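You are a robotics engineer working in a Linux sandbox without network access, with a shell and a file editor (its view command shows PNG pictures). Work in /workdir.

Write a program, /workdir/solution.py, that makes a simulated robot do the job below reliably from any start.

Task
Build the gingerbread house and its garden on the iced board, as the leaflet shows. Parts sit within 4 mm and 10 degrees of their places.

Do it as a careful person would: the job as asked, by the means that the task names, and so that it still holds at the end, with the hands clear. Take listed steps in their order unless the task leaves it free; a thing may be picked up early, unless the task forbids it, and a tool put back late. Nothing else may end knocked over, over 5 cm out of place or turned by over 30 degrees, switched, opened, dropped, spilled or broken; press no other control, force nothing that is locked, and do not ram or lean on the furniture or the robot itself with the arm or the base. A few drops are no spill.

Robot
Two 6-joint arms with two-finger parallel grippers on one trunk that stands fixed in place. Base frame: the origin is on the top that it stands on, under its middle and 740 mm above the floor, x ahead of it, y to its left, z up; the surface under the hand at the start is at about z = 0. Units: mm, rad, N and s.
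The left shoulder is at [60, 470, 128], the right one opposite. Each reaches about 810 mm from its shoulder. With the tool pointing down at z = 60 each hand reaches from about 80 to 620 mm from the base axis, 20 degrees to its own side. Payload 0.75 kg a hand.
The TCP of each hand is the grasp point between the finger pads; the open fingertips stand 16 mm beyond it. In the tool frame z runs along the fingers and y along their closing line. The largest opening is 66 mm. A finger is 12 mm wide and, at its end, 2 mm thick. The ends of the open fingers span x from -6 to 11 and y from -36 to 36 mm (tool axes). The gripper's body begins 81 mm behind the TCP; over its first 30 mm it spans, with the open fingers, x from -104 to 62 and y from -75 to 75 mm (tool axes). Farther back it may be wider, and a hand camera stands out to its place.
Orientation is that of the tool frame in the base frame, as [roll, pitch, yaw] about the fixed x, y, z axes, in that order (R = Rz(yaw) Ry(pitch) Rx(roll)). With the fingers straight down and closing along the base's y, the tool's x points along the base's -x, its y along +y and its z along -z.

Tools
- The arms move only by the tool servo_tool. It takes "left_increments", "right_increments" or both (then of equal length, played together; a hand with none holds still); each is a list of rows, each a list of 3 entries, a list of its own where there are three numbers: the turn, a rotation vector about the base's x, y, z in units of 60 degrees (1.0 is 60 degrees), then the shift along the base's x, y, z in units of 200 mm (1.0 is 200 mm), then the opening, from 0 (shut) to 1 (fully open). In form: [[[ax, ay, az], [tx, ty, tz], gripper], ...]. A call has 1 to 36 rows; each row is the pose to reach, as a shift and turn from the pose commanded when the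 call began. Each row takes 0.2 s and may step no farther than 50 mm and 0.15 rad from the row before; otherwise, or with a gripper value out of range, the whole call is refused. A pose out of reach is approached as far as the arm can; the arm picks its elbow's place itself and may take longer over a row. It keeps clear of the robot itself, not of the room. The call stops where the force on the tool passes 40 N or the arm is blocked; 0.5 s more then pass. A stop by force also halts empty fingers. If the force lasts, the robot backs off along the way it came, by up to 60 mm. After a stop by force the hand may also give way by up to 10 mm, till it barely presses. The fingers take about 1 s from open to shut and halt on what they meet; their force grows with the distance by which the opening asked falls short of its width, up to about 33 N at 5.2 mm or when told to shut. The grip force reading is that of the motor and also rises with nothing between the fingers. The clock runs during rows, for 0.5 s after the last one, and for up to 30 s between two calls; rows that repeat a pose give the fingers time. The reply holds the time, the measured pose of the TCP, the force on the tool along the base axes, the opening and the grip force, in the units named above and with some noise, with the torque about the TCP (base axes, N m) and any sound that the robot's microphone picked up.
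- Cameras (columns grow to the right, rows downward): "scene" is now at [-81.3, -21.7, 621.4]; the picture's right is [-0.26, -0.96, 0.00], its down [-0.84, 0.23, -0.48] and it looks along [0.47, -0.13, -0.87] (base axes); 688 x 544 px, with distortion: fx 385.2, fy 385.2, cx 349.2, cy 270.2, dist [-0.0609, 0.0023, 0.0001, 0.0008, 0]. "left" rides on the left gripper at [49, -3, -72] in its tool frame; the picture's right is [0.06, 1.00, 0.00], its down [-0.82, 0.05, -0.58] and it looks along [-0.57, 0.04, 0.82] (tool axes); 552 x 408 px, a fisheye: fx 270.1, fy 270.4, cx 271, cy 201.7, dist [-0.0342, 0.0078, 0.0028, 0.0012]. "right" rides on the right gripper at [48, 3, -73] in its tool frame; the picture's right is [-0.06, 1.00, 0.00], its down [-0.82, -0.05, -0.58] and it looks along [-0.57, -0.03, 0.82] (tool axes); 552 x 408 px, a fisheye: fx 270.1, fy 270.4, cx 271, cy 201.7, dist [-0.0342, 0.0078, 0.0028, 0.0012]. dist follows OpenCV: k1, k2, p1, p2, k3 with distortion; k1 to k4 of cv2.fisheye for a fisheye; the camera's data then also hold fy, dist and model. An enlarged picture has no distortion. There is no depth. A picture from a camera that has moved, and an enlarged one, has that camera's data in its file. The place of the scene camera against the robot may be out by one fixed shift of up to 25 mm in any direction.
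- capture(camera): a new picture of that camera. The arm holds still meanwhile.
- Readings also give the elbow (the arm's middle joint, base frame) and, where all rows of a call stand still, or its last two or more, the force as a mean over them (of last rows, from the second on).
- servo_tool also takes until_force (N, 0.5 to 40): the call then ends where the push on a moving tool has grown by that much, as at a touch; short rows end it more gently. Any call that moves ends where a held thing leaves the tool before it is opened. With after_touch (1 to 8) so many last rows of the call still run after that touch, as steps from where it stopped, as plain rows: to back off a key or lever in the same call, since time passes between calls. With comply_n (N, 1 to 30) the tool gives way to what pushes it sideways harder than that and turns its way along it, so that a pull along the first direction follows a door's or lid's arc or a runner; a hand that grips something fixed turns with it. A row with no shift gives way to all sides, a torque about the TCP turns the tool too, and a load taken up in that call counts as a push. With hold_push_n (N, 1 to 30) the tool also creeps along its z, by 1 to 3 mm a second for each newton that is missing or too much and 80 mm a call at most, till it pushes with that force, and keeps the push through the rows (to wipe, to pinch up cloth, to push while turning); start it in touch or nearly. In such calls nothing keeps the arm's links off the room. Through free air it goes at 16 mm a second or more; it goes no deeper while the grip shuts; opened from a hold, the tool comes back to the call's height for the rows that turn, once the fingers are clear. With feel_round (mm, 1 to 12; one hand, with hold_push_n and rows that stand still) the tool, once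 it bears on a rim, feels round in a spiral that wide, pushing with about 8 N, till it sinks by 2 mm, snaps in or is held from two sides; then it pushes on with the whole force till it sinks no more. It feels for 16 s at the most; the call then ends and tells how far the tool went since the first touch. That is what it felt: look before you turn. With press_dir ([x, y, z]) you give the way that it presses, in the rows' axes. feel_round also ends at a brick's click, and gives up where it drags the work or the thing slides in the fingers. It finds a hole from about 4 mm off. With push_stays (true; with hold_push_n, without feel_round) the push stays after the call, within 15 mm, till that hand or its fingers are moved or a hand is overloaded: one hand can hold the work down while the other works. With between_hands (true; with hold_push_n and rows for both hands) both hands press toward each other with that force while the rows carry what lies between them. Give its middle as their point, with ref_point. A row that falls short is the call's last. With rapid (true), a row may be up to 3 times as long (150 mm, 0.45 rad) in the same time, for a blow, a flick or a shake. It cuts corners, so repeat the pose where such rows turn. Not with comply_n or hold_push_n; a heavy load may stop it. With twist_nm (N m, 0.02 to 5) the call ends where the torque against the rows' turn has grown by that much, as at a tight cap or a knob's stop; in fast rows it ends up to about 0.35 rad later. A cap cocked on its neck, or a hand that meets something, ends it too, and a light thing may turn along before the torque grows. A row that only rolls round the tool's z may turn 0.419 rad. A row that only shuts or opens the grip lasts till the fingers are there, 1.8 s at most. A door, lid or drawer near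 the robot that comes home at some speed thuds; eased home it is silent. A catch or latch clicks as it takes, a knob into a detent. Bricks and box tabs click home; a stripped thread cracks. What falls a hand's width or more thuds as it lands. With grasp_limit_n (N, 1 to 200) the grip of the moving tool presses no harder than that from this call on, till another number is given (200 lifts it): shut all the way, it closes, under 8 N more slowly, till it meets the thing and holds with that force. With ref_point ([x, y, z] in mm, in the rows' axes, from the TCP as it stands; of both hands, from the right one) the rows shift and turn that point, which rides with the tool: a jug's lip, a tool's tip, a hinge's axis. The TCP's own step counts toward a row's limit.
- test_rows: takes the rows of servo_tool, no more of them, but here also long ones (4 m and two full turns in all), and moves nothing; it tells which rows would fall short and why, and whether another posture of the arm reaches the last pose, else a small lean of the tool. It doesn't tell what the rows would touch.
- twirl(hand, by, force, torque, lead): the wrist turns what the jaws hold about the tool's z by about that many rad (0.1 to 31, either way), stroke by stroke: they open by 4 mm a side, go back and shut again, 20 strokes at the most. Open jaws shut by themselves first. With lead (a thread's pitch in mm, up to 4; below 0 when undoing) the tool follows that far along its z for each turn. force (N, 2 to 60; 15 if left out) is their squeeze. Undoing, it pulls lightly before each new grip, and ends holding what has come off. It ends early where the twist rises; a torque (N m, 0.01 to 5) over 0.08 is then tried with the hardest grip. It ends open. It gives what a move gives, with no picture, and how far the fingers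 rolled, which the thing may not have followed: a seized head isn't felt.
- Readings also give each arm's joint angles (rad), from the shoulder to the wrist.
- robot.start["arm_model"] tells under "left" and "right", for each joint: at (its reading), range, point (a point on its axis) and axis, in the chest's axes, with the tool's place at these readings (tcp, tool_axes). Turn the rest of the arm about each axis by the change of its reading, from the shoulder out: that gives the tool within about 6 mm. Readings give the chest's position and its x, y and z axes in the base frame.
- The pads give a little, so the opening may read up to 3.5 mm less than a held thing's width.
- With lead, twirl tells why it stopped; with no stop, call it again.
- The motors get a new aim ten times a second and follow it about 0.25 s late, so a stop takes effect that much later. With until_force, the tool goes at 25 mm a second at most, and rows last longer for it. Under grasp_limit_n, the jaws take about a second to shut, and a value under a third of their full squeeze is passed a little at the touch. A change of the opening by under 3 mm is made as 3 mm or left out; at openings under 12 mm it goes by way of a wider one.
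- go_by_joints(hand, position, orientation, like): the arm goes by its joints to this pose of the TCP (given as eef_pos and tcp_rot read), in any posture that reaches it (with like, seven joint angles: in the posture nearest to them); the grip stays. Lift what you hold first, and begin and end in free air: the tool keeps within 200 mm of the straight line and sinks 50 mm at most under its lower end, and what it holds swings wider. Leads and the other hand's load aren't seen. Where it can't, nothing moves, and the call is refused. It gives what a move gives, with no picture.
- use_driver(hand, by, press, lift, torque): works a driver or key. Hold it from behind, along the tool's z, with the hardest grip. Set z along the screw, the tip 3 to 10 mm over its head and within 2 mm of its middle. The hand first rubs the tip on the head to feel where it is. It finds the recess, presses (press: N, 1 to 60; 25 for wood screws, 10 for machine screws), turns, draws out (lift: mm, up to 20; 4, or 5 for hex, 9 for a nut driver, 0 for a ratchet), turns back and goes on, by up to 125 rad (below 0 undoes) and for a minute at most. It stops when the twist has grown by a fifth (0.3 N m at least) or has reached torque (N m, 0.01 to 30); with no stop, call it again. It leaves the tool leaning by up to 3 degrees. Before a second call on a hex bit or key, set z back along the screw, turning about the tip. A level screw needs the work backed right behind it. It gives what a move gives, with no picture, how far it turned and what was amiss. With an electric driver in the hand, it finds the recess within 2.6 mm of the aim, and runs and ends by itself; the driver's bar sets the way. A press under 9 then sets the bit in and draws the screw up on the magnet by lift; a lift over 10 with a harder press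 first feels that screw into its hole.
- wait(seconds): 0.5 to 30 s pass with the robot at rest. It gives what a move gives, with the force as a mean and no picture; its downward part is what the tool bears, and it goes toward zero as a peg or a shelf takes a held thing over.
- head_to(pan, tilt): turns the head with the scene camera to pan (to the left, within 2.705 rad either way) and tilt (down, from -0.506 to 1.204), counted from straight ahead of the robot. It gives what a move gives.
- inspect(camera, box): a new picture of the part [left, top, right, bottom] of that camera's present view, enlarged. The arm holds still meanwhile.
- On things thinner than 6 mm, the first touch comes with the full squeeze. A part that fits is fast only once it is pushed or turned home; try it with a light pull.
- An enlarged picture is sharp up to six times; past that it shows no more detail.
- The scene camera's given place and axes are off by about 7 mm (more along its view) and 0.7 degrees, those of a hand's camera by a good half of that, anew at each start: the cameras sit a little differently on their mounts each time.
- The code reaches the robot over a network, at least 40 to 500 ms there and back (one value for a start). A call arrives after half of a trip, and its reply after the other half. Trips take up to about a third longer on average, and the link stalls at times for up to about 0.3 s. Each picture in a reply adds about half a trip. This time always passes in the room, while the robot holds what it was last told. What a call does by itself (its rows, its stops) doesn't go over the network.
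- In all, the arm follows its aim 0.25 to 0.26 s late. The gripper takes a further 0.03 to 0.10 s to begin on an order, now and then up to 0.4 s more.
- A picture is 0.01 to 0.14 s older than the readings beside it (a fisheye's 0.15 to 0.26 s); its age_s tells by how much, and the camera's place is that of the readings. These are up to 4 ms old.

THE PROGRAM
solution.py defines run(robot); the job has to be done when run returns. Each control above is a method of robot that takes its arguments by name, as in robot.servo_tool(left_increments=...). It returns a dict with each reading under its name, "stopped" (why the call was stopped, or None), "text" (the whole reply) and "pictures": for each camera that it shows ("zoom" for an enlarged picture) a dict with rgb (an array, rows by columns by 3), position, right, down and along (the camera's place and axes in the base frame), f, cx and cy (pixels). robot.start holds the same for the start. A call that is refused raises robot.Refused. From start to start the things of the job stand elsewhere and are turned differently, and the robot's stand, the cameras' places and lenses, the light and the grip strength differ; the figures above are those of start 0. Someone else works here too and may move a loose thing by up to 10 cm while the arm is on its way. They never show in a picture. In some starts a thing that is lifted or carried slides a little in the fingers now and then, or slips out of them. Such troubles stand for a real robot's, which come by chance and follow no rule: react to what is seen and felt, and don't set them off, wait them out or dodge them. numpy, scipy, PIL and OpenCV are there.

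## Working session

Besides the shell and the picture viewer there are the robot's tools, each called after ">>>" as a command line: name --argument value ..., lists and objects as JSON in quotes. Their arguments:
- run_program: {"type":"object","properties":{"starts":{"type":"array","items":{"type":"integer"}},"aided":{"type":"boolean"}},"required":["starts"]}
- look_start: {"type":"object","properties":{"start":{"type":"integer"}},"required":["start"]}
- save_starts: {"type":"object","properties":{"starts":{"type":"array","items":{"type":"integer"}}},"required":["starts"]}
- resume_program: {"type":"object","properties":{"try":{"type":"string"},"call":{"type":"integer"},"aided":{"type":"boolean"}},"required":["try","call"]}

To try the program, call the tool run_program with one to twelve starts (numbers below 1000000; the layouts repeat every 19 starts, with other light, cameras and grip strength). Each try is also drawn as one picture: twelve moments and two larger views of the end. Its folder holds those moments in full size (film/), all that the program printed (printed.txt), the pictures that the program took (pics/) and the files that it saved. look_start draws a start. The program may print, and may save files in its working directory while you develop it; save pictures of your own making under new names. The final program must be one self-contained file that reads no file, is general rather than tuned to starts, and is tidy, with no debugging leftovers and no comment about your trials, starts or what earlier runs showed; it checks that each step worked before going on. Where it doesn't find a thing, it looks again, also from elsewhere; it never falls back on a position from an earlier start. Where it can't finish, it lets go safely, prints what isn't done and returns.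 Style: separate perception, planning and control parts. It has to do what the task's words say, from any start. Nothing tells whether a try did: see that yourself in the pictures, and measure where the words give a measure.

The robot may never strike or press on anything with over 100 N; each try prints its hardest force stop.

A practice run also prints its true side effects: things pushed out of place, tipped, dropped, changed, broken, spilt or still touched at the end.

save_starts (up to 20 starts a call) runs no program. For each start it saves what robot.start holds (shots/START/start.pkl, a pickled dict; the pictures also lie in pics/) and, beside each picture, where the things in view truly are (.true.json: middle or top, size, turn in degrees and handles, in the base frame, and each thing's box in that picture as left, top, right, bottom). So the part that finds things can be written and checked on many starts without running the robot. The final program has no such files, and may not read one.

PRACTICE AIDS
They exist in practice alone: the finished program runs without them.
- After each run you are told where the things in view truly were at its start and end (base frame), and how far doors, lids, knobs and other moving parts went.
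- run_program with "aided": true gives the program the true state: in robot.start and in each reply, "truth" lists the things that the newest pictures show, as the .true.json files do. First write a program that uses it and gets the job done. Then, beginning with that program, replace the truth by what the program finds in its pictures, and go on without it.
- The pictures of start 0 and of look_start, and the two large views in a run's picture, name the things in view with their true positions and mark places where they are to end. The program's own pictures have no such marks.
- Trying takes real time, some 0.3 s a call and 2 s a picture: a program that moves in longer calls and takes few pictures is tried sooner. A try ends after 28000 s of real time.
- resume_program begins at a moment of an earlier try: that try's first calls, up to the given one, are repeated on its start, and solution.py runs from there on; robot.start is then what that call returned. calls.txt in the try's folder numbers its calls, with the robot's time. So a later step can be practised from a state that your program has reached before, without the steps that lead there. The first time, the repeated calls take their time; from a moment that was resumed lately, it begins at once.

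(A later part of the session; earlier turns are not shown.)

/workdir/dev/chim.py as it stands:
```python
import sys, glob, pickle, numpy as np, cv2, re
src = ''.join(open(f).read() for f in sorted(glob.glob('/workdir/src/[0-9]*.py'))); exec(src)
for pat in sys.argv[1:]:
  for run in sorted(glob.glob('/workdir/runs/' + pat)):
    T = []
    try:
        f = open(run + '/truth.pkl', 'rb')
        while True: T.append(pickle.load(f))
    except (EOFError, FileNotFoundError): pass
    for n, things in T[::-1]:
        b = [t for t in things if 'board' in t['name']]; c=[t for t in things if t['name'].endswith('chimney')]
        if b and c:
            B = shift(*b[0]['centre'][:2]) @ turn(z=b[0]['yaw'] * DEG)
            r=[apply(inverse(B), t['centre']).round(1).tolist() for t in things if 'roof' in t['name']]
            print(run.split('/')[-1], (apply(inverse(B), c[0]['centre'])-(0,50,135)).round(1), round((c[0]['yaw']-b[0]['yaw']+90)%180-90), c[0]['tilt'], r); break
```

>>> run_program --starts '[136,137,138,139,140,141,142,143,144,145,146,147]' --aided true

```text
start 136: the program ran to its end; ended at 1483 s after 745 calls; force stops 0; side effects: none; picture: runs/039_start136/film.png
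truly, at the start (base frame, mm): iced cake board middle [391.0, -45.0, 11.0], turned -89.0 degrees; window gable middle [491.0, 224.0, 62.0], turned -97.0 degrees; door gable middle [449.0, 230.0, 62.0], turned -97.0 degrees; gingerbread wall middle [366.0, 240.0, 40.0], turned -97.0 degrees; gingerbread wall middle [407.0, 235.0, 40.0], turned -97.0 degrees; gingerbread roof middle [376.0, 380.0, 10.0], turned 107.0 degrees; gingerbread roof middle [199.0, 347.0, 10.0], turned 160.0 degrees; gingerbread chimney middle [591.0, 287.0, 20.0], turned -115.0 degrees; gingerbread tree middle [462.0, -269.0, 50.0], turned -89.0 degrees; gingerbread tree middle [504.0, -268.0, 50.0], turned -89.0 degrees; gingerbread man middle [420.0, -270.0, 44.0], turned -89.0 degrees; sugar snowman middle [219.0, -222.0, 24.0], turned -90.0 degrees; gingerbread fence middle [336.0, -271.0, 29.0], turned -89.0 degrees; gingerbread fence middle [378.0, -271.0, 29.0], turned -89.0 degrees; red gumdrop middle [153.0, -86.0, 9.0], turned 67.0 degrees; red gumdrop middle [200.0, -392.0, 9.0], turned 78.0 degrees
truly, at the end (base frame, mm): iced cake board middle [391.0, -44.0, 11.0], turned -89.0 degrees; window gable middle [484.0, -44.0, 66.0], turned -89.0 degrees; door gable middle [398.0, -45.0, 66.0], turned 91.0 degrees; gingerbread wall middle [440.0, -1.0, 44.0], turned -179.0 degrees; gingerbread wall middle [441.0, -88.0, 44.0], turned 1.0 degrees; gingerbread roof middle [441.0, -5.0, 98.0], turned 91.0 degrees; gingerbread roof middle [441.0, -84.0, 98.0], turned -89.0 degrees; gingerbread chimney middle [442.0, -45.0, 135.0], turned 91.0 degrees; gingerbread tree middle [442.0, -146.0, 54.0], turned -90.0 degrees; gingerbread tree middle [440.0, 57.0, 54.0], turned -90.0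 degrees; gingerbread man middle [349.0, 43.0, 48.0], turned 91.0 degrees; sugar snowman middle [351.0, -133.0, 38.0], turned -174.0 degrees; gingerbread fence middle [297.0, 43.0, 33.0], turned 91.0 degrees; gingerbread fence middle [298.0, -132.0, 33.0], turned -89.0 degrees; red gumdrop middle [365.0, -19.0, 23.0], turned -121.0 degrees; red gumdrop middle [366.0, -71.0, 23.0], turned -167.0 degrees
left green gumdrop: the green gumdrop didn't go home
left green gumdrop: the green gumdrop can't be brought there
The house and its garden are built.
real 2116 s, robot calls 1873 s, cpu 178 s

start 137: the program ran to its end; ended at 1053 s after 685 calls; force stops 0; side effects: none; picture: runs/039_start137/film.png
truly, at the start (base frame, mm): iced cake board middle [358.0, -37.0, 11.0], turned -89.0 degrees; window gable middle [490.0, 249.0, 62.0], turned -76.0 degrees; door gable middle [449.0, 239.0, 62.0], turned -76.0 degrees; gingerbread wall middle [367.0, 218.0, 40.0], turned -76.0 degrees; gingerbread wall middle [408.0, 229.0, 40.0], turned -76.0 degrees; gingerbread roof middle [128.0, 112.0, 10.0], turned -178.0 degrees; gingerbread roof middle [136.0, 300.0, 10.0], turned 150.0 degrees; gingerbread chimney middle [295.0, 199.0, 20.0], turned -1.0 degrees; gingerbread tree middle [460.0, -235.0, 50.0], turned -90.0 degrees; gingerbread tree middle [502.0, -235.0, 50.0], turned -90.0 degrees; gingerbread man middle [418.0, -235.0, 44.0], turned -90.0 degrees; sugar snowman middle [152.0, -325.0, 24.0], turned 146.0 degrees; gingerbread fence middle [334.0, -235.0, 29.0], turned -90.0 degrees; gingerbread fence middle [376.0, -235.0, 29.0], turned -90.0 degrees; red gumdrop middle [389.0, -391.0, 9.0], turned -17.0 degrees; red gumdrop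 middle [426.0, -330.0, 9.0], turned 17.0 degrees
truly, at the end (base frame, mm): iced cake board middle [358.0, -35.0, 11.0], turned -90.0 degrees; window gable middle [451.0, -35.0, 66.0], turned -90.0 degrees; door gable middle [365.0, -36.0, 66.0], turned 90.0 degrees; gingerbread wall middle [407.0, 8.0, 44.0], turned -180.0 degrees; gingerbread wall middle [408.0, -79.0, 44.0], turned 0.0 degrees; gingerbread roof middle [409.0, -75.0, 98.0], turned -90.0 degrees; gingerbread roof middle [408.0, 4.0, 98.0], turned 90.0 degrees; gingerbread chimney middle [408.0, -35.0, 135.0], turned 90.0 degrees; gingerbread tree middle [407.0, 65.0, 54.0], turned -89.0 degrees; gingerbread tree middle [408.0, -135.0, 54.0], turned -90.0 degrees; gingerbread man middle [316.0, 54.0, 48.0], turned 90.0 degrees; sugar snowman middle [318.0, -123.0, 38.0], turned -97.0 degrees; gingerbread fence middle [263.0, 53.0, 33.0], turned 91.0 degrees; gingerbread fence middle [265.0, -124.0, 33.0], turned -90.0 degrees; red gumdrop middle [332.0, -9.0, 23.0], turned 130.0 degrees; red gumdrop middle [331.0, -61.0, 23.0], turned -136.0 degrees
The house and its garden are built.
real 1792 s, robot calls 1547 s, cpu 158 s

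start 138: the program ran to its end; ended at 1203 s after 697 calls; force stops 0; side effects: none; picture: runs/039_start138/film.png
truly, at the start (base frame, mm): iced cake board middle [391.0, -83.0, 11.0], turned -87.0 degrees; window gable middle [488.0, 159.0, 62.0], turned -82.0 degrees; door gable middle [446.0, 153.0, 62.0], turned -82.0 degrees; gingerbread wall middle [363.0, 141.0, 40.0], turned -82.0 degrees; gingerbread wall middle [404.0, 147.0, 40.0], turned -82.0 degrees; gingerbread roof middle [150.0, 84.0, 10.0], turned -174.0 degrees; gingerbread roof middle [380.0, 318.0, 10.0], turned 14.0 degrees; gingerbread chimney middle [275.0, 141.0, 20.0], turned 140.0 degrees; gingerbread tree middle [432.0, -287.0, 50.0], turned -92.0 degrees; gingerbread tree middle [474.0, -288.0, 50.0], turned -92.0 degrees; gingerbread man middle [390.0, -285.0, 44.0], turned -92.0 degrees; sugar snowman middle [308.0, -381.0, 24.0], turned -6.0 degrees; gingerbread fence middle [306.0, -282.0, 29.0], turned -92.0 degrees; gingerbread fence middle [348.0, -283.0, 29.0], turned -92.0 degrees; red gumdrop middle [199.0, -24.0, 9.0], turned 21.0 degrees; red gumdrop middle [226.0, -74.0, 9.0], turned -62.0 degrees
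truly, at the end (base frame, mm): iced cake board middle [391.0, -83.0, 11.0], turned -87.0 degrees; window gable middle [484.0, -77.0, 66.0], turned -86.0 degrees; door gable middle [397.0, -82.0, 66.0], turned -87.0 degrees; gingerbread wall middle [438.0, -38.0, 44.0], turned 3.0 degrees; gingerbread wall middle [442.0, -125.0, 44.0], turned -176.0 degrees; gingerbread roof middle [444.0, -119.0, 98.0], turned -87.0 degrees; gingerbread roof middle [441.0, -40.0, 98.0], turned 93.0 degrees; gingerbread chimney middle [441.0, -80.0, 135.0], turned -87.0 degrees; gingerbread tree middle [447.0, -181.0, 54.0], turned -87.0 degrees; gingerbread tree middle [435.0, 20.0, 54.0], turned -87.0 degrees; gingerbread man middle [345.0, 2.0, 48.0], turned -87.0 degrees; sugar snowman middle [353.0, -174.0, 38.0], turned -97.0 degrees; gingerbread fence middle [302.0, -175.0, 33.0], turned -87.0 degrees; gingerbread fence middle [293.0, -1.0, 33.0], turned 93.0 degrees; red gumdrop middle [363.0, -60.0, 23.0], turned -156.0 degrees; red gumdrop middle [365.0, -111.0, 23.0], turned 117.0 degrees
door gable: the door gable has slid in the fingers
The house and its garden are built.
real 1855 s, robot calls 1616 s, cpu 169 s

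start 139: the program ran to its end; ended at 1243 s after 667 calls; force stops 0; side effects: none; picture: runs/039_start139/film.png
truly, at the start (base frame, mm): iced cake board middle [376.0, -37.0, 11.0], turned -86.0 degrees; window gable middle [452.0, 223.0, 62.0], turned -101.0 degrees; door gable middle [411.0, 231.0, 62.0], turned -101.0 degrees; gingerbread wall middle [328.0, 246.0, 40.0], turned -101.0 degrees; gingerbread wall middle [370.0, 238.0, 40.0], turned -101.0 degrees; gingerbread roof middle [125.0, 68.0, 10.0], turned 96.0 degrees; gingerbread roof middle [222.0, 318.0, 10.0], turned -15.0 degrees; gingerbread chimney middle [478.0, 357.0, 20.0], turned 60.0 degrees; gingerbread tree middle [460.0, -235.0, 50.0], turned -90.0 degrees; gingerbread tree middle [502.0, -235.0, 50.0], turned -90.0 degrees; gingerbread man middle [418.0, -235.0, 44.0], turned -90.0 degrees; sugar snowman middle [154.0, -144.0, 24.0], turned -167.0 degrees; gingerbread fence middle [334.0, -235.0, 29.0], turned -90.0 degrees; gingerbread fence middle [376.0, -235.0, 29.0], turned -90.0 degrees; red gumdrop middle [134.0, -316.0, 9.0], turned -133.0 degrees; red gumdrop middle [213.0, -107.0, 9.0], turned -100.0 degrees
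truly, at the end (base frame, mm): iced cake board middle [377.0, -37.0, 11.0], turned -86.0 degrees; window gable middle [470.0, -29.0, 66.0], turned 94.0 degrees; door gable middle [383.0, -36.0, 66.0], turned 94.0 degrees; gingerbread wall middle [423.0, 11.0, 44.0], turned -176.0 degrees; gingerbread wall middle [429.0, -76.0, 44.0], turned -176.0 degrees; gingerbread roof middle [428.0, -72.0, 98.0], turned -86.0 degrees; gingerbread roof middle [424.0, 7.0, 98.0], turned -86.0 degrees; gingerbread chimney middle [427.0, -32.0, 135.0], turned -86.0 degrees; gingerbread tree middle [419.0, 67.0, 54.0], turned -86.0 degrees; gingerbread tree middle [433.0, -135.0, 54.0], turned -86.0 degrees; gingerbread man middle [329.0, 47.0, 48.0], turned 94.0 degrees; sugar snowman middle [341.0, -127.0, 38.0], turned 44.0 degrees; gingerbread fence middle [276.0, 45.0, 33.0], turned 94.0 degrees; gingerbread fence middle [288.0, -131.0, 33.0], turned -86.0 degrees; red gumdrop middle [352.0, -65.0, 23.0], turned 50.0 degrees; red gumdrop middle [348.0, -13.0, 23.0], turned 135.0 degrees
The house and its garden are built.
real 1867 s, robot calls 1634 s, cpu 159 s

start 140: the program ran to its end; ended at 1183 s after 675 calls; force stops 0; side effects: none; picture: runs/039_start140/film.png
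truly, at the start (base frame, mm): iced cake board middle [369.0, 20.0, 11.0], turned -93.0 degrees; window gable middle [414.0, 292.0, 62.0], turned -73.0 degrees; door gable middle [373.0, 281.0, 62.0], turned -73.0 degrees; gingerbread wall middle [293.0, 257.0, 40.0], turned -73.0 degrees; gingerbread wall middle [333.0, 269.0, 40.0], turned -73.0 degrees; gingerbread roof middle [130.0, 97.0, 10.0], turned -4.0 degrees; gingerbread roof middle [76.0, 247.0, 10.0], turned -31.0 degrees; gingerbread chimney middle [266.0, 457.0, 20.0], turned 19.0 degrees; gingerbread tree middle [406.0, -216.0, 50.0], turned -95.0 degrees; gingerbread tree middle [448.0, -220.0, 50.0], turned -95.0 degrees; gingerbread man middle [364.0, -213.0, 44.0], turned -95.0 degrees; sugar snowman middle [114.0, -42.0, 24.0], turned -115.0 degrees; gingerbread fence middle [281.0, -206.0, 29.0], turned -95.0 degrees; gingerbread fence middle [323.0, -209.0, 29.0], turned -95.0 degrees; red gumdrop middle [217.0, -131.0, 9.0], turned 85.0 degrees; red gumdrop middle [331.0, -337.0, 9.0], turned -45.0 degrees
truly, at the end (base frame, mm): iced cake board middle [369.0, 20.0, 11.0], turned -93.0 degrees; window gable middle [462.0, 14.0, 66.0], turned -93.0 degrees; door gable middle [375.0, 20.0, 66.0], turned -93.0 degrees; gingerbread wall middle [422.0, 60.0, 44.0], turned 177.0 degrees; gingerbread wall middle [416.0, -27.0, 44.0], turned -3.0 degrees; gingerbread roof middle [422.0, 56.0, 98.0], turned -94.0 degrees; gingerbread roof middle [418.0, -23.0, 98.0], turned 86.0 degrees; gingerbread chimney middle [420.0, 17.0, 135.0], turned -94.0 degrees; gingerbread tree middle [426.0, 118.0, 54.0], turned 87.0 degrees; gingerbread tree middle [413.0, -83.0, 54.0], turned -94.0 degrees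; gingerbread man middle [333.0, 111.0, 48.0], turned 87.0 degrees; sugar snowman middle [324.0, -66.0, 38.0], turned 64.0 degrees; gingerbread fence middle [270.0, -63.0, 33.0], turned -93.0 degrees; gingerbread fence middle [281.0, 113.0, 33.0], turned 87.0 degrees; red gumdrop middle [344.0, 47.0, 23.0], turned -148.0 degrees; red gumdrop middle [342.0, -4.0, 23.0], turned 91.0 degrees
right red gumdrop: the red gumdrop isn't where it was
The house and its garden are built.
real 1821 s, robot calls 1580 s, cpu 159 s

start 141: the program ran to its end; ended at 1155 s after 688 calls; force stops 0; side effects: none; picture: runs/039_start141/film.png
truly, at the start (base frame, mm): iced cake board middle [368.0, -36.0, 11.0], turned -92.0 degrees; window gable middle [484.0, 223.0, 62.0], turned -82.0 degrees; door gable middle [442.0, 218.0, 62.0], turned -82.0 degrees; gingerbread wall middle [359.0, 206.0, 40.0], turned -82.0 degrees; gingerbread wall middle [401.0, 212.0, 40.0], turned -82.0 degrees; gingerbread roof middle [241.0, 166.0, 10.0], turned -79.0 degrees; gingerbread roof middle [199.0, 359.0, 10.0], turned 155.0 degrees; gingerbread chimney middle [391.0, 369.0, 20.0], turned 159.0 degrees; gingerbread tree middle [395.0, -242.0, 50.0], turned -90.0 degrees; gingerbread tree middle [437.0, -242.0, 50.0], turned -90.0 degrees; gingerbread man middle [353.0, -242.0, 44.0], turned -90.0 degrees; sugar snowman middle [399.0, -379.0, 24.0], turned 116.0 degrees; gingerbread fence middle [269.0, -242.0, 29.0], turned -90.0 degrees; gingerbread fence middle [311.0, -242.0, 29.0], turned -90.0 degrees; red gumdrop middle [207.0, 59.0, 9.0], turned -149.0 degrees; red gumdrop middle [178.0, -113.0, 9.0], turned 76.0 degrees
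truly, at the end (base frame, mm): iced cake board middle [368.0, -36.0, 11.0], turned -92.0 degrees; window gable middle [461.0, -39.0, 66.0], turned -92.0 degrees; door gable middle [375.0, -35.0, 66.0], turned -92.0 degrees; gingerbread wall middle [419.0, 5.0, 44.0], turned -2.0 degrees; gingerbread wall middle [416.0, -82.0, 44.0], turned -2.0 degrees; gingerbread roof middle [420.0, 2.0, 98.0], turned -93.0 degrees; gingerbread roof middle [417.0, -77.0, 98.0], turned -93.0 degrees; gingerbread chimney middle [418.0, -37.0, 135.0], turned -93.0 degrees; gingerbread tree middle [415.0, -139.0, 54.0], turned -92.0 degrees; gingerbread tree middle [421.0, 64.0, 54.0], turned -92.0 degrees; gingerbread man middle [329.0, 53.0, 48.0], turned 88.0 degrees; sugar snowman middle [324.0, -122.0, 38.0], turned -111.0 degrees; gingerbread fence middle [277.0, 54.0, 33.0], turned 88.0 degrees; gingerbread fence middle [272.0, -120.0, 33.0], turned -92.0 degrees; red gumdrop middle [341.0, -62.0, 23.0], turned 107.0 degrees; red gumdrop middle [343.0, -10.0, 23.0], turned -18.0 degrees
The house and its garden are built.
real 1824 s, robot calls 1597 s, cpu 157 s

start 142: the program ran to its end; ended at 1377 s after 835 calls; force stops 0; side effects: none; picture: runs/039_start142/film.png
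truly, at the start (base frame, mm): iced cake board middle [209.0, -47.0, 11.0], turned -91.0 degrees; window gable middle [493.0, 217.0, 62.0], turned -97.0 degrees; door gable middle [451.0, 222.0, 62.0], turned -97.0 degrees; gingerbread wall middle [368.0, 232.0, 40.0], turned -97.0 degrees; gingerbread wall middle [409.0, 227.0, 40.0], turned -97.0 degrees; gingerbread roof middle [240.0, 159.0, 10.0], turned -101.0 degrees; gingerbread roof middle [255.0, 323.0, 10.0], turned -114.0 degrees; gingerbread chimney middle [449.0, 370.0, 20.0], turned -7.0 degrees; gingerbread tree middle [460.0, -235.0, 50.0], turned -90.0 degrees; gingerbread tree middle [502.0, -235.0, 50.0], turned -90.0 degrees; gingerbread man middle [418.0, -235.0, 44.0], turned -90.0 degrees; sugar snowman middle [432.0, -24.0, 24.0], turned 88.0 degrees; gingerbread fence middle [334.0, -235.0, 29.0], turned -90.0 degrees; gingerbread fence middle [376.0, -235.0, 29.0], turned -90.0 degrees; red gumdrop middle [354.0, 26.0, 9.0], turned -7.0 degrees; red gumdrop middle [287.0, -302.0, 9.0], turned -14.0 degrees
truly, at the end (base frame, mm): iced cake board middle [229.0, -44.0, 11.0], turned -91.0 degrees; window gable middle [322.0, -46.0, 66.0], turned 89.0 degrees; door gable middle [235.0, -44.0, 66.0], turned 89.0 degrees; gingerbread wall middle [279.0, 0.0, 44.0], turned -1.0 degrees; gingerbread wall middle [277.0, -88.0, 44.0], turned 178.0 degrees; gingerbread roof middle [277.0, -85.0, 98.0], turned 89.0 degrees; gingerbread roof middle [281.0, -6.0, 98.0], turned -91.0 degrees; gingerbread chimney middle [279.0, -45.0, 135.0], turned -91.0 degrees; gingerbread tree middle [282.0, 55.0, 54.0], turned -91.0 degrees; gingerbread tree middle [276.0, -145.0, 54.0], turned -92.0 degrees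; gingerbread man middle [190.0, 44.0, 48.0], turned 89.0 degrees; sugar snowman middle [185.0, -131.0, 38.0], turned 90.0 degrees; gingerbread fence middle [133.0, -130.0, 33.0], turned -91.0 degrees; gingerbread fence middle [137.0, 46.0, 33.0], turned 89.0 degrees; red gumdrop middle [202.0, -68.0, 23.0], turned 43.0 degrees; red gumdrop middle [202.0, -17.0, 23.0], turned -159.0 degrees
snowman: the snowman isn't where it was
man: the man has slid in the fingers
The house and its garden are built.
real 2087 s, robot calls 1819 s, cpu 199 s

start 143: the program ran to its end; ended at 1013 s after 651 calls; force stops 0; side effects: none; picture: runs/039_start143/film.png
truly, at the start (base frame, mm): iced cake board middle [405.0, -33.0, 11.0], turned -89.0 degrees; window gable middle [444.0, 201.0, 62.0], turned -88.0 degrees; door gable middle [402.0, 200.0, 62.0], turned -88.0 degrees; gingerbread wall middle [318.0, 198.0, 40.0], turned -88.0 degrees; gingerbread wall middle [360.0, 199.0, 40.0], turned -88.0 degrees; gingerbread roof middle [175.0, -23.0, 10.0], turned -157.0 degrees; gingerbread roof middle [115.0, 238.0, 10.0], turned -139.0 degrees; gingerbread chimney middle [240.0, 185.0, 20.0], turned -139.0 degrees; gingerbread tree middle [429.0, -246.0, 50.0], turned -89.0 degrees; gingerbread tree middle [471.0, -245.0, 50.0], turned -89.0 degrees; gingerbread man middle [387.0, -246.0, 44.0], turned -89.0 degrees; sugar snowman middle [205.0, -391.0, 24.0], turned 111.0 degrees; gingerbread fence middle [303.0, -248.0, 29.0], turned -89.0 degrees; gingerbread fence middle [345.0, -247.0, 29.0], turned -89.0 degrees; red gumdrop middle [354.0, -377.0, 9.0], turned 85.0 degrees; red gumdrop middle [259.0, -195.0, 9.0], turned -81.0 degrees
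truly, at the end (base frame, mm): iced cake board middle [405.0, -33.0, 11.0], turned -89.0 degrees; window gable middle [498.0, -31.0, 66.0], turned -89.0 degrees; door gable middle [411.0, -32.0, 66.0], turned -89.0 degrees; gingerbread wall middle [453.0, 11.0, 44.0], turned 1.0 degrees; gingerbread wall middle [454.0, -76.0, 44.0], turned -179.0 degrees; gingerbread roof middle [456.0, -71.0, 98.0], turned -89.0 degrees; gingerbread roof middle [453.0, 8.0, 98.0], turned 91.0 degrees; gingerbread chimney middle [455.0, -32.0, 135.0], turned -89.0 degrees; gingerbread tree middle [457.0, -132.0, 54.0], turned -90.0 degrees; gingerbread tree middle [454.0, 69.0, 54.0], turned -89.0 degrees; gingerbread man middle [362.0, 55.0, 48.0], turned 90.0 degrees; sugar snowman middle [365.0, -121.0, 38.0], turned -116.0 degrees; gingerbread fence middle [310.0, 55.0, 33.0], turned 91.0 degrees; gingerbread fence middle [312.0, -122.0, 33.0], turned -89.0 degrees; red gumdrop middle [379.0, -8.0, 23.0], turned 111.0 degrees; red gumdrop middle [380.0, -59.0, 23.0], turned 2.0 degrees
chimney: the chimney isn't where it was
The house and its garden are built.
real 1658 s, robot calls 1436 s, cpu 156 s

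start 144: the program ran to its end; ended at 1064 s after 691 calls; force stops 0; side effects: none; picture: runs/039_start144/film.png
truly, at the start (base frame, mm): iced cake board middle [383.0, 62.0, 11.0], turned -91.0 degrees; window gable middle [395.0, 284.0, 62.0], turned -111.0 degrees; door gable middle [356.0, 299.0, 62.0], turned -111.0 degrees; gingerbread wall middle [277.0, 329.0, 40.0], turned -111.0 degrees; gingerbread wall middle [316.0, 314.0, 40.0], turned -111.0 degrees; gingerbread roof middle [152.0, 191.0, 10.0], turned 90.0 degrees; gingerbread roof middle [456.0, 466.0, 10.0], turned -89.0 degrees; gingerbread chimney middle [492.0, 298.0, 20.0], turned 82.0 degrees; gingerbread tree middle [443.0, -131.0, 50.0], turned -92.0 degrees; gingerbread tree middle [485.0, -132.0, 50.0], turned -92.0 degrees; gingerbread man middle [401.0, -129.0, 44.0], turned -92.0 degrees; sugar snowman middle [324.0, -220.0, 24.0], turned 75.0 degrees; gingerbread fence middle [317.0, -127.0, 29.0], turned -92.0 degrees; gingerbread fence middle [359.0, -128.0, 29.0], turned -92.0 degrees; red gumdrop middle [487.0, -288.0, 9.0], turned 123.0 degrees; red gumdrop middle [232.0, -91.0, 9.0], turned 124.0 degrees
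truly, at the end (base frame, mm): iced cake board middle [383.0, 62.0, 11.0], turned -91.0 degrees; window gable middle [476.0, 60.0, 66.0], turned 89.0 degrees; door gable middle [389.0, 62.0, 66.0], turned -91.0 degrees; gingerbread wall middle [433.0, 104.0, 44.0], turned 179.0 degrees; gingerbread wall middle [431.0, 17.0, 44.0], turned 179.0 degrees; gingerbread roof middle [433.0, 21.0, 98.0], turned -91.0 degrees; gingerbread roof middle [433.0, 101.0, 98.0], turned -91.0 degrees; gingerbread chimney middle [434.0, 61.0, 135.0], turned -91.0 degrees; gingerbread tree middle [434.0, 162.0, 54.0], turned -91.0 degrees; gingerbread tree middle [431.0, -40.0, 54.0], turned -91.0 degrees; gingerbread man middle [343.0, 151.0, 48.0], turned -91.0 degrees; sugar snowman middle [340.0, -26.0, 38.0], turned -12.0 degrees; gingerbread fence middle [290.0, 150.0, 33.0], turned -91.0 degrees; gingerbread fence middle [288.0, -24.0, 33.0], turned -91.0 degrees; red gumdrop middle [358.0, 36.0, 23.0], turned -116.0 degrees; red gumdrop middle [357.0, 88.0, 23.0], turned -103.0 degrees
The house and its garden are built.
real 1728 s, robot calls 1498 s, cpu 160 s

start 145: the program ran to its end; ended at 1144 s after 682 calls; force stops 0; side effects: none; picture: runs/039_start145/film.png
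truly, at the start (base frame, mm): iced cake board middle [392.0, -49.0, 11.0], turned -91.0 degrees; window gable middle [459.0, 187.0, 62.0], turned -100.0 degrees; door gable middle [418.0, 194.0, 62.0], turned -100.0 degrees; gingerbread wall middle [335.0, 208.0, 40.0], turned -100.0 degrees; gingerbread wall middle [377.0, 201.0, 40.0], turned -100.0 degrees; gingerbread roof middle [145.0, 64.0, 10.0], turned -22.0 degrees; gingerbread roof middle [216.0, 294.0, 10.0], turned -6.0 degrees; gingerbread chimney middle [397.0, 392.0, 20.0], turned 42.0 degrees; gingerbread tree middle [428.0, -234.0, 50.0], turned -90.0 degrees; gingerbread tree middle [470.0, -234.0, 50.0], turned -90.0 degrees; gingerbread man middle [386.0, -234.0, 44.0], turned -90.0 degrees; sugar snowman middle [415.0, -300.0, 24.0], turned -89.0 degrees; gingerbread fence middle [302.0, -233.0, 29.0], turned -90.0 degrees; gingerbread fence middle [344.0, -233.0, 29.0], turned -90.0 degrees; red gumdrop middle [127.0, -310.0, 9.0], turned 139.0 degrees; red gumdrop middle [227.0, -96.0, 9.0], turned 157.0 degrees
truly, at the end (base frame, mm): iced cake board middle [393.0, -49.0, 11.0], turned -91.0 degrees; window gable middle [487.0, -50.0, 66.0], turned -91.0 degrees; door gable middle [398.0, -49.0, 66.0], turned 89.0 degrees; gingerbread wall middle [443.0, -6.0, 44.0], turned 179.0 degrees; gingerbread wall middle [441.0, -94.0, 44.0], turned 179.0 degrees; gingerbread roof middle [443.0, -89.0, 98.0], turned 90.0 degrees; gingerbread roof middle [443.0, -10.0, 98.0], turned -90.0 degrees; gingerbread chimney middle [443.0, -50.0, 135.0], turned -90.0 degrees; gingerbread tree middle [441.0, -151.0, 54.0], turned -91.0 degrees; gingerbread tree middle [444.0, 52.0, 54.0], turned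 -91.0 degrees; gingerbread man middle [351.0, 39.0, 48.0], turned 89.0 degrees; sugar snowman middle [349.0, -137.0, 38.0], turned -178.0 degrees; gingerbread fence middle [300.0, 40.0, 33.0], turned -90.0 degrees; gingerbread fence middle [297.0, -135.0, 33.0], turned -91.0 degrees; red gumdrop middle [367.0, -75.0, 23.0], turned 24.0 degrees; red gumdrop middle [367.0, -22.0, 23.0], turned 41.0 degrees
right red gumdrop: the fingers missed the red gumdrop
left fence: the fence has slid in the fingers
The house and its garden are built.
real 1817 s, robot calls 1563 s, cpu 170 s

start 146: the program ran to its end; ended at 1201 s after 670 calls; force stops 0; side effects: none; picture: runs/039_start146/film.png
truly, at the start (base frame, mm): iced cake board middle [372.0, 70.0, 11.0], turned -91.0 degrees; window gable middle [439.0, 298.0, 62.0], turned -92.0 degrees; door gable middle [397.0, 300.0, 62.0], turned -92.0 degrees; gingerbread wall middle [313.0, 303.0, 40.0], turned -92.0 degrees; gingerbread wall middle [355.0, 302.0, 40.0], turned -92.0 degrees; gingerbread roof middle [88.0, 149.0, 10.0], turned -49.0 degrees; gingerbread roof middle [241.0, 457.0, 10.0], turned -136.0 degrees; gingerbread chimney middle [496.0, 427.0, 20.0], turned -62.0 degrees; gingerbread tree middle [460.0, -135.0, 50.0], turned -90.0 degrees; gingerbread tree middle [502.0, -135.0, 50.0], turned -90.0 degrees; gingerbread man middle [418.0, -135.0, 44.0], turned -90.0 degrees; sugar snowman middle [592.0, -213.0, 24.0], turned -75.0 degrees; gingerbread fence middle [334.0, -135.0, 29.0], turned -90.0 degrees; gingerbread fence middle [376.0, -135.0, 29.0], turned -90.0 degrees; red gumdrop middle [167.0, 49.0, 9.0], turned 136.0 degrees; red gumdrop middle [214.0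, -31.0, 9.0], turned 139.0 degrees
truly, at the end (base frame, mm): iced cake board middle [372.0, 70.0, 11.0], turned -91.0 degrees; window gable middle [465.0, 69.0, 66.0], turned 89.0 degrees; door gable middle [379.0, 70.0, 66.0], turned -90.0 degrees; gingerbread wall middle [422.0, 112.0, 44.0], turned 179.0 degrees; gingerbread wall middle [422.0, 26.0, 44.0], turned 179.0 degrees; gingerbread roof middle [421.0, 30.0, 98.0], turned 90.0 degrees; gingerbread roof middle [422.0, 109.0, 98.0], turned 90.0 degrees; gingerbread chimney middle [422.0, 70.0, 135.0], turned 90.0 degrees; gingerbread tree middle [423.0, 170.0, 54.0], turned -90.0 degrees; gingerbread tree middle [421.0, -31.0, 54.0], turned -90.0 degrees; gingerbread man middle [332.0, 158.0, 48.0], turned -91.0 degrees; sugar snowman middle [329.0, -17.0, 38.0], turned -127.0 degrees; gingerbread fence middle [280.0, 159.0, 33.0], turned -91.0 degrees; gingerbread fence middle [277.0, -17.0, 33.0], turned -90.0 degrees; red gumdrop middle [346.0, 95.0, 23.0], turned -75.0 degrees; red gumdrop middle [345.0, 44.0, 23.0], turned -130.0 degrees
The house and its garden are built.
real 1882 s, robot calls 1630 s, cpu 166 s

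start 147: the program ran to its end; ended at 1038 s after 663 calls; force stops 0; side effects: none; picture: runs/039_start147/film.png
truly, at the start (base frame, mm): iced cake board middle [313.0, -98.0, 11.0], turned -87.0 degrees; window gable middle [452.0, 150.0, 62.0], turned -84.0 degrees; door gable middle [410.0, 145.0, 62.0], turned -84.0 degrees; gingerbread wall middle [327.0, 136.0, 40.0], turned -84.0 degrees; gingerbread wall middle [368.0, 141.0, 40.0], turned -84.0 degrees; gingerbread roof middle [205.0, 157.0, 10.0], turned 109.0 degrees; gingerbread roof middle [199.0, 307.0, 10.0], turned -177.0 degrees; gingerbread chimney middle [345.0, 245.0, 20.0], turned -146.0 degrees; gingerbread tree middle [410.0, -285.0, 50.0], turned -90.0 degrees; gingerbread tree middle [452.0, -285.0, 50.0], turned -90.0 degrees; gingerbread man middle [368.0, -285.0, 44.0], turned -90.0 degrees; sugar snowman middle [220.0, -350.0, 24.0], turned 44.0 degrees; gingerbread fence middle [284.0, -285.0, 29.0], turned -90.0 degrees; gingerbread fence middle [326.0, -285.0, 29.0], turned -90.0 degrees; red gumdrop middle [109.0, -21.0, 9.0], turned -95.0 degrees; red gumdrop middle [502.0, -328.0, 9.0], turned 136.0 degrees
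truly, at the end (base frame, mm): iced cake board middle [313.0, -98.0, 11.0], turned -87.0 degrees; window gable middle [406.0, -93.0, 66.0], turned -87.0 degrees; door gable middle [319.0, -98.0, 66.0], turned -87.0 degrees; gingerbread wall middle [360.0, -52.0, 44.0], turned 3.0 degrees; gingerbread wall middle [365.0, -138.0, 44.0], turned -177.0 degrees; gingerbread roof middle [360.0, -56.0, 98.0], turned 94.0 degrees; gingerbread roof middle [365.0, -135.0, 98.0], turned 94.0 degrees; gingerbread chimney middle [363.0, -95.0, 135.0], turned 94.0 degrees; gingerbread tree middle [357.0, 4.0, 54.0], turned 93.0 degrees; gingerbread tree middle [368.0, -196.0, 54.0], turned -87.0 degrees; gingerbread man middle [266.0, -12.0, 48.0], turned -87.0 degrees; sugar snowman middle [275.0, -188.0, 38.0], turned -170.0 degrees; gingerbread fence middle [214.0, -14.0, 33.0], turned 93.0 degrees; gingerbread fence middle [223.0, -190.0, 33.0], turned -87.0 degrees; red gumdrop middle [287.0, -125.0, 23.0], turned 121.0 degrees; red gumdrop middle [285.0, -73.0, 23.0], turned 82.0 degrees
The house and its garden are built.
real 1673 s, robot calls 1452 s, cpu 144 s
```

```bash
cd /workdir; python dev/chk.py '039_*' | cut -c1-220; python dev/chim.py '039_*'; grep -n "step\|plan \|lowered\|hovering\|placed" runs/039_start136/log.txt | grep -n -A14 "left green" | cut -c1-200 | head -70
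```

```text
039_start136 chimney 2.6 | right tree 2.0 | right roof 1.9 | right fence 1.8 tilt 0
039_start137 snowman 2.0 | right fence 1.5 | left tree 1.4 | right roof 1.4 tilt 0
039_start138 left roof 2.5 | left red gumdrop 1.9 | right red gumdrop 1.7 | right roof 1.4 tilt 0
039_start139 right roof 1.9 | chimney 1.8 | right fence 1.5 | window gable 1.5 tilt 0
039_start140 chimney 1.9 | left wall 1.8 | left tree 1.8 | right roof 1.7 tilt 0
039_start141 left fence 1.4 | right fence 1.3 | door gable 1.3 | snowman 1.2 tilt 0
039_start142 right red gumdrop 1.8 | left red gumdrop 1.7 | right roof 1.7 | left tree 1.7 tilt 0
039_start143 left fence 1.8 | left roof 1.7 | right tree 1.2 | right wall 1.0 tilt 0
039_start144 chimney 1.8 | left fence 1.8 | right red gumdrop 1.7 | right roof 1.3 tilt 0
039_start145 man 1.7 | door gable 1.5 | left tree 1.2 | left roof 1.1 tilt 0
039_start146 left red gumdrop 1.7 | right wall 1.6 | chimney 1.2 | right tree 1.2 tilt 0
039_start147 left tree 1.6 | right red gumdrop 1.6 | left fence 1.3 | right fence 1.2 tilt 0
039_start136 [ 1.9  1.  -0. ] 0 0 [[-38.1, 50.7, 98.0], [40.9, 49.3, 98.0]]
039_start137 [0. 0. 0.] 0 0 [[40.0, 51.0, 98.0], [-39.0, 50.0, 98.0]]
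039_start138 [-0.4  0.1  0. ] 0 0 [[38.7, 51.0, 98.0], [-40.3, 52.2, 98.0]]
039_start139 [-1.5  0.2  0. ] 0 0 [[38.5, 48.4, 98.0], [-40.6, 50.0, 98.0]]
039_start140 [ 0.3  1.1 -0. ] -1 0 [[-38.7, 51.0, 98.0], [40.4, 51.2, 98.0]]
039_start141 [-0.7  0.   0. ] -1 0 [[-39.8, 50.6, 98.0], [39.3, 50.4, 98.0]]
039_start142 [ 0.1  0.  -0. ] 0 0 [[40.2, 48.7, 98.0], [-38.9, 51.3, 98.0]]
039_start143 [-0.1  0.  -0. ] 0 0 [[38.9, 50.3, 98.0], [-40.2, 48.7, 98.0]]
039_start144 [ 0.1  1.  -0. ] 0 0 [[40.1, 50.7, 98.0], [-39.9, 49.3, 98.0]]
039_start145 [ 0.1  0.  -0. ] 1 0 [[39.1, 50.7, 98.0], [-39.9, 49.3, 98.0]]
039_start146 [-0.9 -0.  -0. ] 1 0 [[39.1, 49.7, 98.0], [-39.9, 49.3, 98.0]]
039_start147 [-0.4  0.1  0. ] 1 0 [[-39.5, 49.1, 98.0], [39.7, 50.0, 98.0]]
105:485:1661 c580 step left green gumdrop
106-486:1661 c580 plan green gumdrop right seat 0.00 [-1.5  2.6 22.2 -2.7  1.6  0. ] 30
107-499:1703 c595 hovering green gumdrop [-1.2 -0.8  0.1  0.2  0.4 -0.4]
108-500:1706 c596 lowered green gumdrop [-1.3  0.1 -0.8  0.2  0.2 -0. ]
109-501:1709 c597 lowered green gumdrop [-0.8 -0.2  3.1 -0.   0.1 -0.2]
110-506:1723 c603 hovering green gumdrop [-0.2  0.4 -0.   0.1  0.2 -0.1]
111-507:1726 c604 lowered green gumdrop [-1.   1.4 -0.3  0.3  0.3 -0.2]
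112-508:1729 c605 lowered green gumdrop [-0.8  1.3  3.8  0.1  0.  -0.2]
113-513:1739 c609 hovering green gumdrop [-0.6 -0.2  0.4  0.9 -0.3 -0.4]
114-514:1742 c610 lowered green gumdrop [-0.1  1.4 -0.4  0.1  0.1 -0.1]
115-515:1745 c611 lowered green gumdrop [ 0.5  1.   3.8 -0.  -0.2  0.2]
116:517:1764 c615 step left green gumdrop
117:521:1810 c621 step left green gumdrop
118-524:1833 c625 plan green gumdrop right seat 0.04 [-1.4  2.4 19.8  2.7 -1.5 -0. ] 30
119-532:1863 c634 hovering green gumdrop [ 0.2  0.3 -0.4 -0.   0.  -0.2]
120-533:1865 c635 lowered green gumdrop [ 0.5  1.1 -0.   0.  -0.   0.2]
121-534:1866 c636 lowered green gumdrop [0.2 1.  0.6 0.1 0.  0.2]
122-537:1875 c641 placed green gumdrop [0.3 1.8 0.2 1.5 0.4 0. ]
123-541:1883 c644 step right green gumdrop
124-542:1883 c644 plan green gumdrop right seat 0.04 [-0.1  0.2 23.5 -2.6  1.5  0.3] 30
125-555:1925 c661 hovering green gumdrop [-0.2 -1.  -1.1  0.5  0.4 -0.5]
126-556:1928 c662 lowered green gumdrop [ 0.4  2.  -1.3  0.3  0.2 -0.1]
127-557:1929 c663 lowered green gumdrop [-0.   0.9  0.2 -0.2 -0.1  0.2]
128-560:1938 c668 placed green gumdrop [ 0.1  1.2  0.3  1.7  0.6 -0.3]
129-564:1945 c671 step left fence
130-565:1945 c671 plan fence right seat 0.07 [-3.  -0.  29.5  3.1  0.   0. ] 30
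131-578:1989 c688 hovering fence [-0.4 -0.7 -0.1  0.2 -0.   0.1]
```

View /workdir/v/a.png

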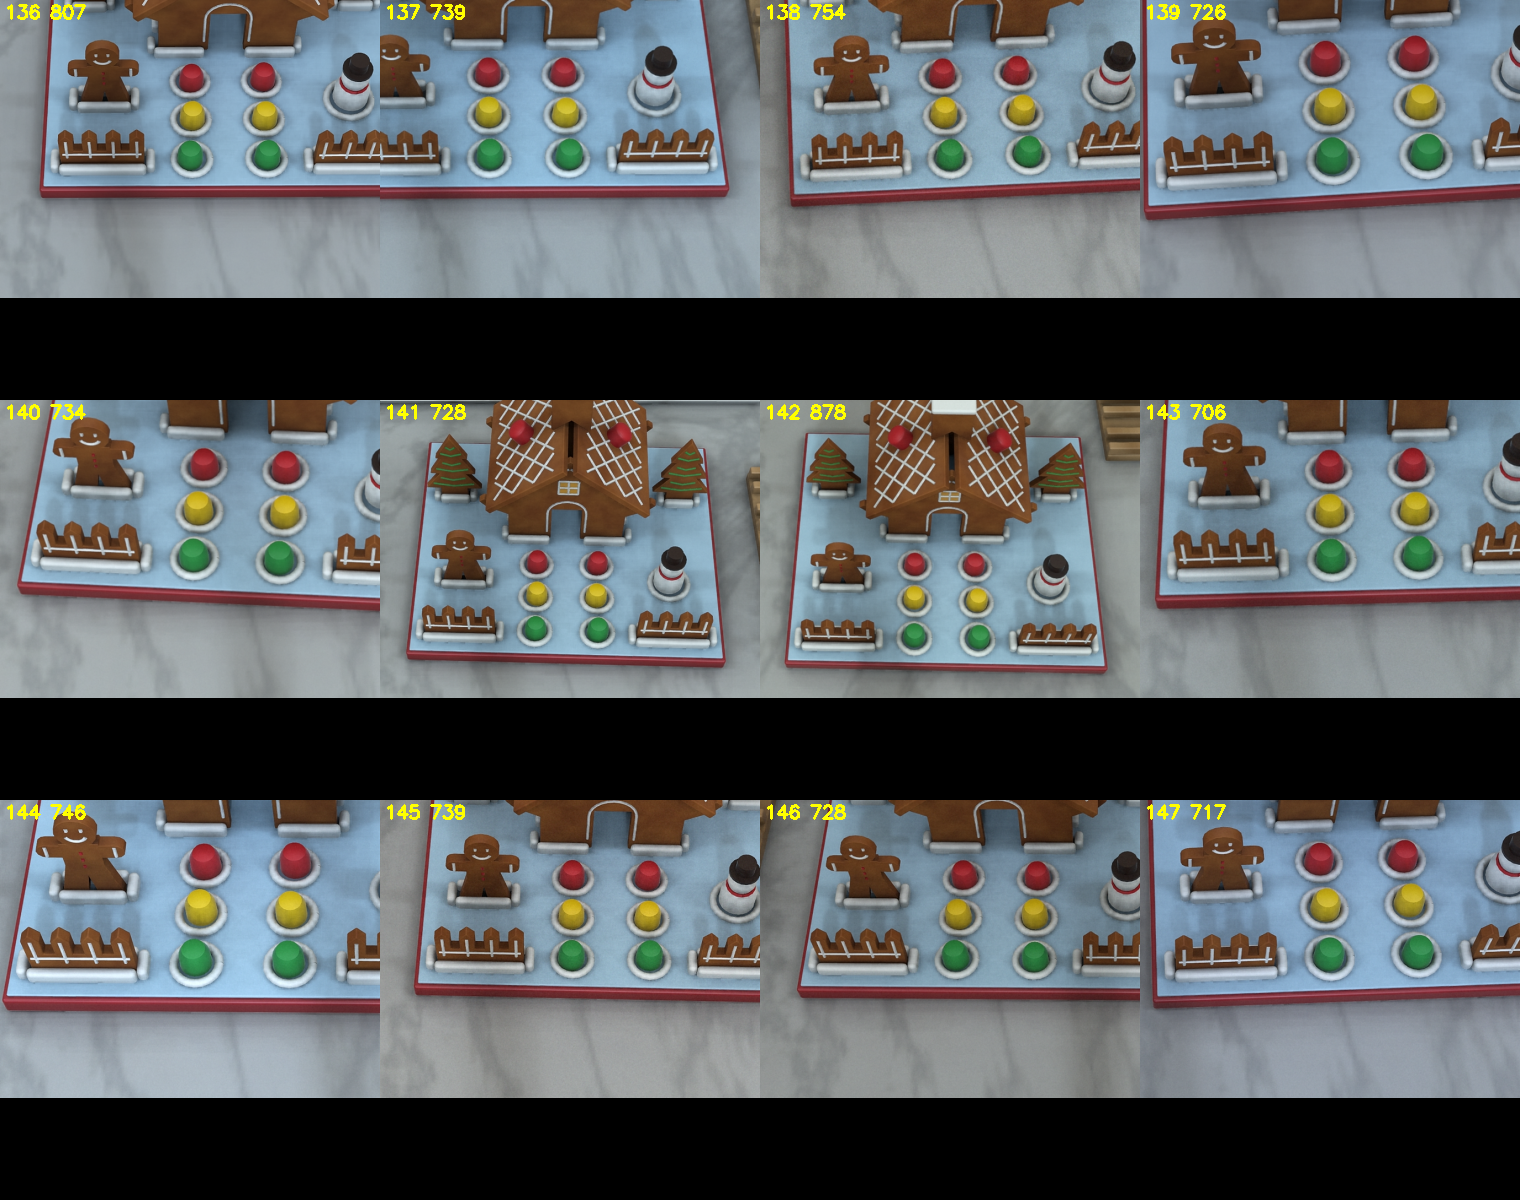

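```bash
cd /workdir; for b in 023 026 027 028 035 038 039; do cat runs/${b}_*/printed.txt; done | sed -E 's/^[a-z ]+: //; s/the (red |yellow |green |window |door )?[a-z]+/X/' | sort | uniq -c | sort -rn; grep -l "slipped out" runs/0{23,26,27,28,35,38,39}_*/printed.txt; cp -r src src_bak8
```

```text
     80 The house and its garden are built.
     32 X has slid in the fingers
     25 X isn't where it was
     11 X can't be brought there
      6 X didn't go home
      1 real 2796 s, robot calls 2627 s, cpu 156 s
      1 real 2777 s, robot calls 2614 s, cpu 153 s
      1 real 2755 s, robot calls 2572 s, cpu 172 s
      1 real 2741 s, robot calls 2563 s, cpu 171 s
      1 real 2732 s, robot calls 2421 s, cpu 235 s
      1 real 2689 s, robot calls 2497 s, cpu 176 s
      1 real 2589 s, robot calls 2424 s, cpu 150 s
      1 real 2570 s, robot calls 2413 s, cpu 145 s
      1 real 2569 s, robot calls 2416 s, cpu 142 s
      1 real 2515 s, robot calls 2362 s, cpu 141 s
      1 real 2431 s, robot calls 2083 s, cpu 216 s
      1 real 2394 s, robot calls 2084 s, cpu 194 s
      1 real 2392 s, robot calls 2234 s, cpu 150 s
      1 real 2297 s, robot calls 1953 s, cpu 218 s
      1 real 2274 s, robot calls 1930 s, cpu 215 s
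      1 real 2244 s, robot calls 1929 s, cpu 198 s
      1 real 2214 s, robot calls 1899 s, cpu 189 s
      1 real 2210 s, robot calls 1953 s, cpu 191 s
      1 real 2198 s, robot calls 1910 s, cpu 194 s
      1 real 2167 s, robot calls 1835 s, cpu 183 s
      1 real 2165 s, robot calls 1844 s, cpu 222 s
      1 real 2164 s, robot calls 1854 s, cpu 212 s
      1 real 2116 s, robot calls 1873 s, cpu 178 s
      1 real 2100 s, robot calls 1754 s, cpu 200 s
      1 real 2099 s, robot calls 1833 s, cpu 182 s
      1 real 2089 s, robot calls 1823 s, cpu 179 s
      1 real 2087 s, robot calls 1819 s, cpu 199 s
      1 real 2082 s, robot calls 1787 s, cpu 205 s
      1 real 2075 s, robot calls 1756 s, cpu 200 s
      1 real 2068 s, robot calls 1714 s, cpu 240 s
      1 real 2066 s, robot calls 1753 s, cpu 182 s
      1 real 2058 s, robot calls 1754 s, cpu 209 s
      1 real 2038 s, robot calls 1781 s, cpu 170 s
      1 real 2024 s, robot calls 1777 s, cpu 174 s
      1 real 2015 s, robot calls 1709 s, cpu 180 s
      1 real 1977 s, robot calls 1720 s, cpu 172 s
      1 real 1971 s, robot calls 1704 s, cpu 171 s
      1 real 1956 s, robot calls 1711 s, cpu 164 s
      1 real 1949 s, robot calls 1658 s, cpu 183 s
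      1 real 1939 s, robot calls 1697 s, cpu 174 s
      1 real 1935 s, robot calls 1664 s, cpu 179 s
      1 real 1906 s, robot calls 1619 s, cpu 197 s
      1 real 1896 s, robot calls 1615 s, cpu 185 s
      1 real 1894 s, robot calls 1581 s, cpu 214 s
      1 real 1888 s, robot calls 1610 s, cpu 178 s
      1 real 1882 s, robot calls 1630 s, cpu 166 s
      1 real 1875 s, robot calls 1588 s, cpu 180 s
      1 real 1873 s, robot calls 1633 s, cpu 158 s
      1 real 1867 s, robot calls 1634 s, cpu 159 s
      1 real 1859 s, robot calls 1541 s, cpu 215 s
      1 real 1856 s, robot calls 1562 s, cpu 191 s
      1 real 1855 s, robot calls 1616 s, cpu 169 s
      1 real 1835 s, robot calls 1527 s, cpu 200 s
      1 real 1825 s, robot calls 1559 s, cpu 173 s
      1 real 1824 s, robot calls 1597 s, cpu 157 s
      1 real 1821 s, robot calls 1580 s, cpu 159 s
      1 real 1817 s, robot calls 1563 s, cpu 170 s
      1 real 1814 s, robot calls 1546 s, cpu 168 s
      1 real 1802 s, robot calls 1517 s, cpu 179 s
      1 real 1797 s, robot calls 1556 s, cpu 157 s
      1 real 1795 s, robot calls 1551 s, cpu 158 s
      1 real 1794 s, robot calls 1532 s, cpu 165 s
      1 real 1792 s, robot calls 1547 s, cpu 158 s
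      1 real 1783 s, robot calls 1509 s, cpu 172 s
      1 real 1771 s, robot calls 1482 s, cpu 175 s
      1 real 1768 s, robot calls 1533 s, cpu 168 s
      1 real 1766 s, robot calls 1490 s, cpu 170 s
      1 real 1758 s, robot calls 1497 s, cpu 168 s
      1 real 1755 s, robot calls 1469 s, cpu 177 s
      1 real 1749 s, robot calls 1453 s, cpu 182 s
      1 real 1740 s, robot calls 1513 s, cpu 146 s
      1 real 1736 s, robot calls 1490 s, cpu 165 s
      1 real 1728 s, robot calls 1498 s, cpu 160 s
      1 real 1699 s, robot calls 1434 s, cpu 165 s
      1 real 1697 s, robot calls 1471 s, cpu 147 s
      1 real 1696 s, robot calls 1452 s, cpu 154 s
      1 real 1696 s, robot calls 1443 s, cpu 167 s
      1 real 1685 s, robot calls 1416 s, cpu 166 s
      1 real 1673 s, robot calls 1452 s, cpu 144 s
      1 real 1658 s, robot calls 1436 s, cpu 156 s
      1 real 1656 s, robot calls 1396 s, cpu 157 s
      1 real 1223 s, robot calls 1008 s, cpu 146 s
      1 a move was stopped: stopped in row 7 (left hand): X thing left the tool; the commanded pose is now the measured one
      1 a move was stopped: stopped in row 5 (left hand): X thing left the tool; the commanded pose is now the measured one
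      1 a move was stopped: stopped in row 4 (right hand): X thing left the tool; the commanded pose is now the measured one
      1 a move was stopped: stopped in row 4 (left hand): X thing left the tool; the commanded pose is now the measured one
      1 a move was stopped: stopped in row 36 (right hand): X thing left the tool; the commanded pose is now the measured one
      1 a move was stopped: stopped in row 18 (right hand): X thing left the tool; the commanded pose is now the measured one
      1 a move was stopped: stopped in row 16 (right hand): X thing left the tool; the commanded pose is now the measured one
      1 X missed the wall
      1 X missed the red gumdrop
      1 X didn't stay
      1 Not done: right roof, chimney, left tree, right tree, snowman, man, left red gumdrop, right red gumdrop, left yellow gumdrop, right yellow gumdrop, left green gumdrop, right green gumdrop, left fence, right fence
      1 Not done: door gable
```

```bash
cd /workdir; grep -H "left the tool\|Not done" runs/0{23,26,27,28,35,38,39}_*/printed.txt | cut -c1-150; ls runs | sed 's/_.*//' | uniq -c | tail -22
```

```text
runs/026_start81/printed.txt:right roof: a move was stopped: stopped in row 4 (right hand): the held thing left the tool; the commanded pose is now th
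runs/026_start83/printed.txt:right roof: a move was stopped: stopped in row 16 (right hand): the held thing left the tool; the commanded pose is now t
runs/026_start83/printed.txt:Not done: right roof, chimney, left tree, right tree, snowman, man, left red gumdrop, right red gumdrop, left yellow gumd
runs/026_start85/printed.txt:right green gumdrop: a move was stopped: stopped in row 36 (right hand): the held thing left the tool; the commanded pose
runs/026_start86/printed.txt:left roof: a move was stopped: stopped in row 4 (left hand): the held thing left the tool; the commanded pose is now the 
runs/027_start98/printed.txt:snowman: a move was stopped: stopped in row 18 (right hand): the held thing left the tool; the commanded pose is now the 
runs/028_start103/printed.txt:left roof: a move was stopped: stopped in row 7 (left hand): the held thing left the tool; the commanded pose is now the
runs/028_start110/printed.txt:window gable: a move was stopped: stopped in row 5 (left hand): the held thing left the tool; the commanded pose is now 
runs/035_start121/printed.txt:Not done: door gable
      4 017
      6 018
     10 019
      1 020
      1 022
     10 023
     12 024
     10 025
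     12 026
     12 027
     12 028
      1 029
      1 030
      1 031
      1 032
      1 033
      1 034
     12 035
      1 036
      1 037
     12 038
     12 039
```

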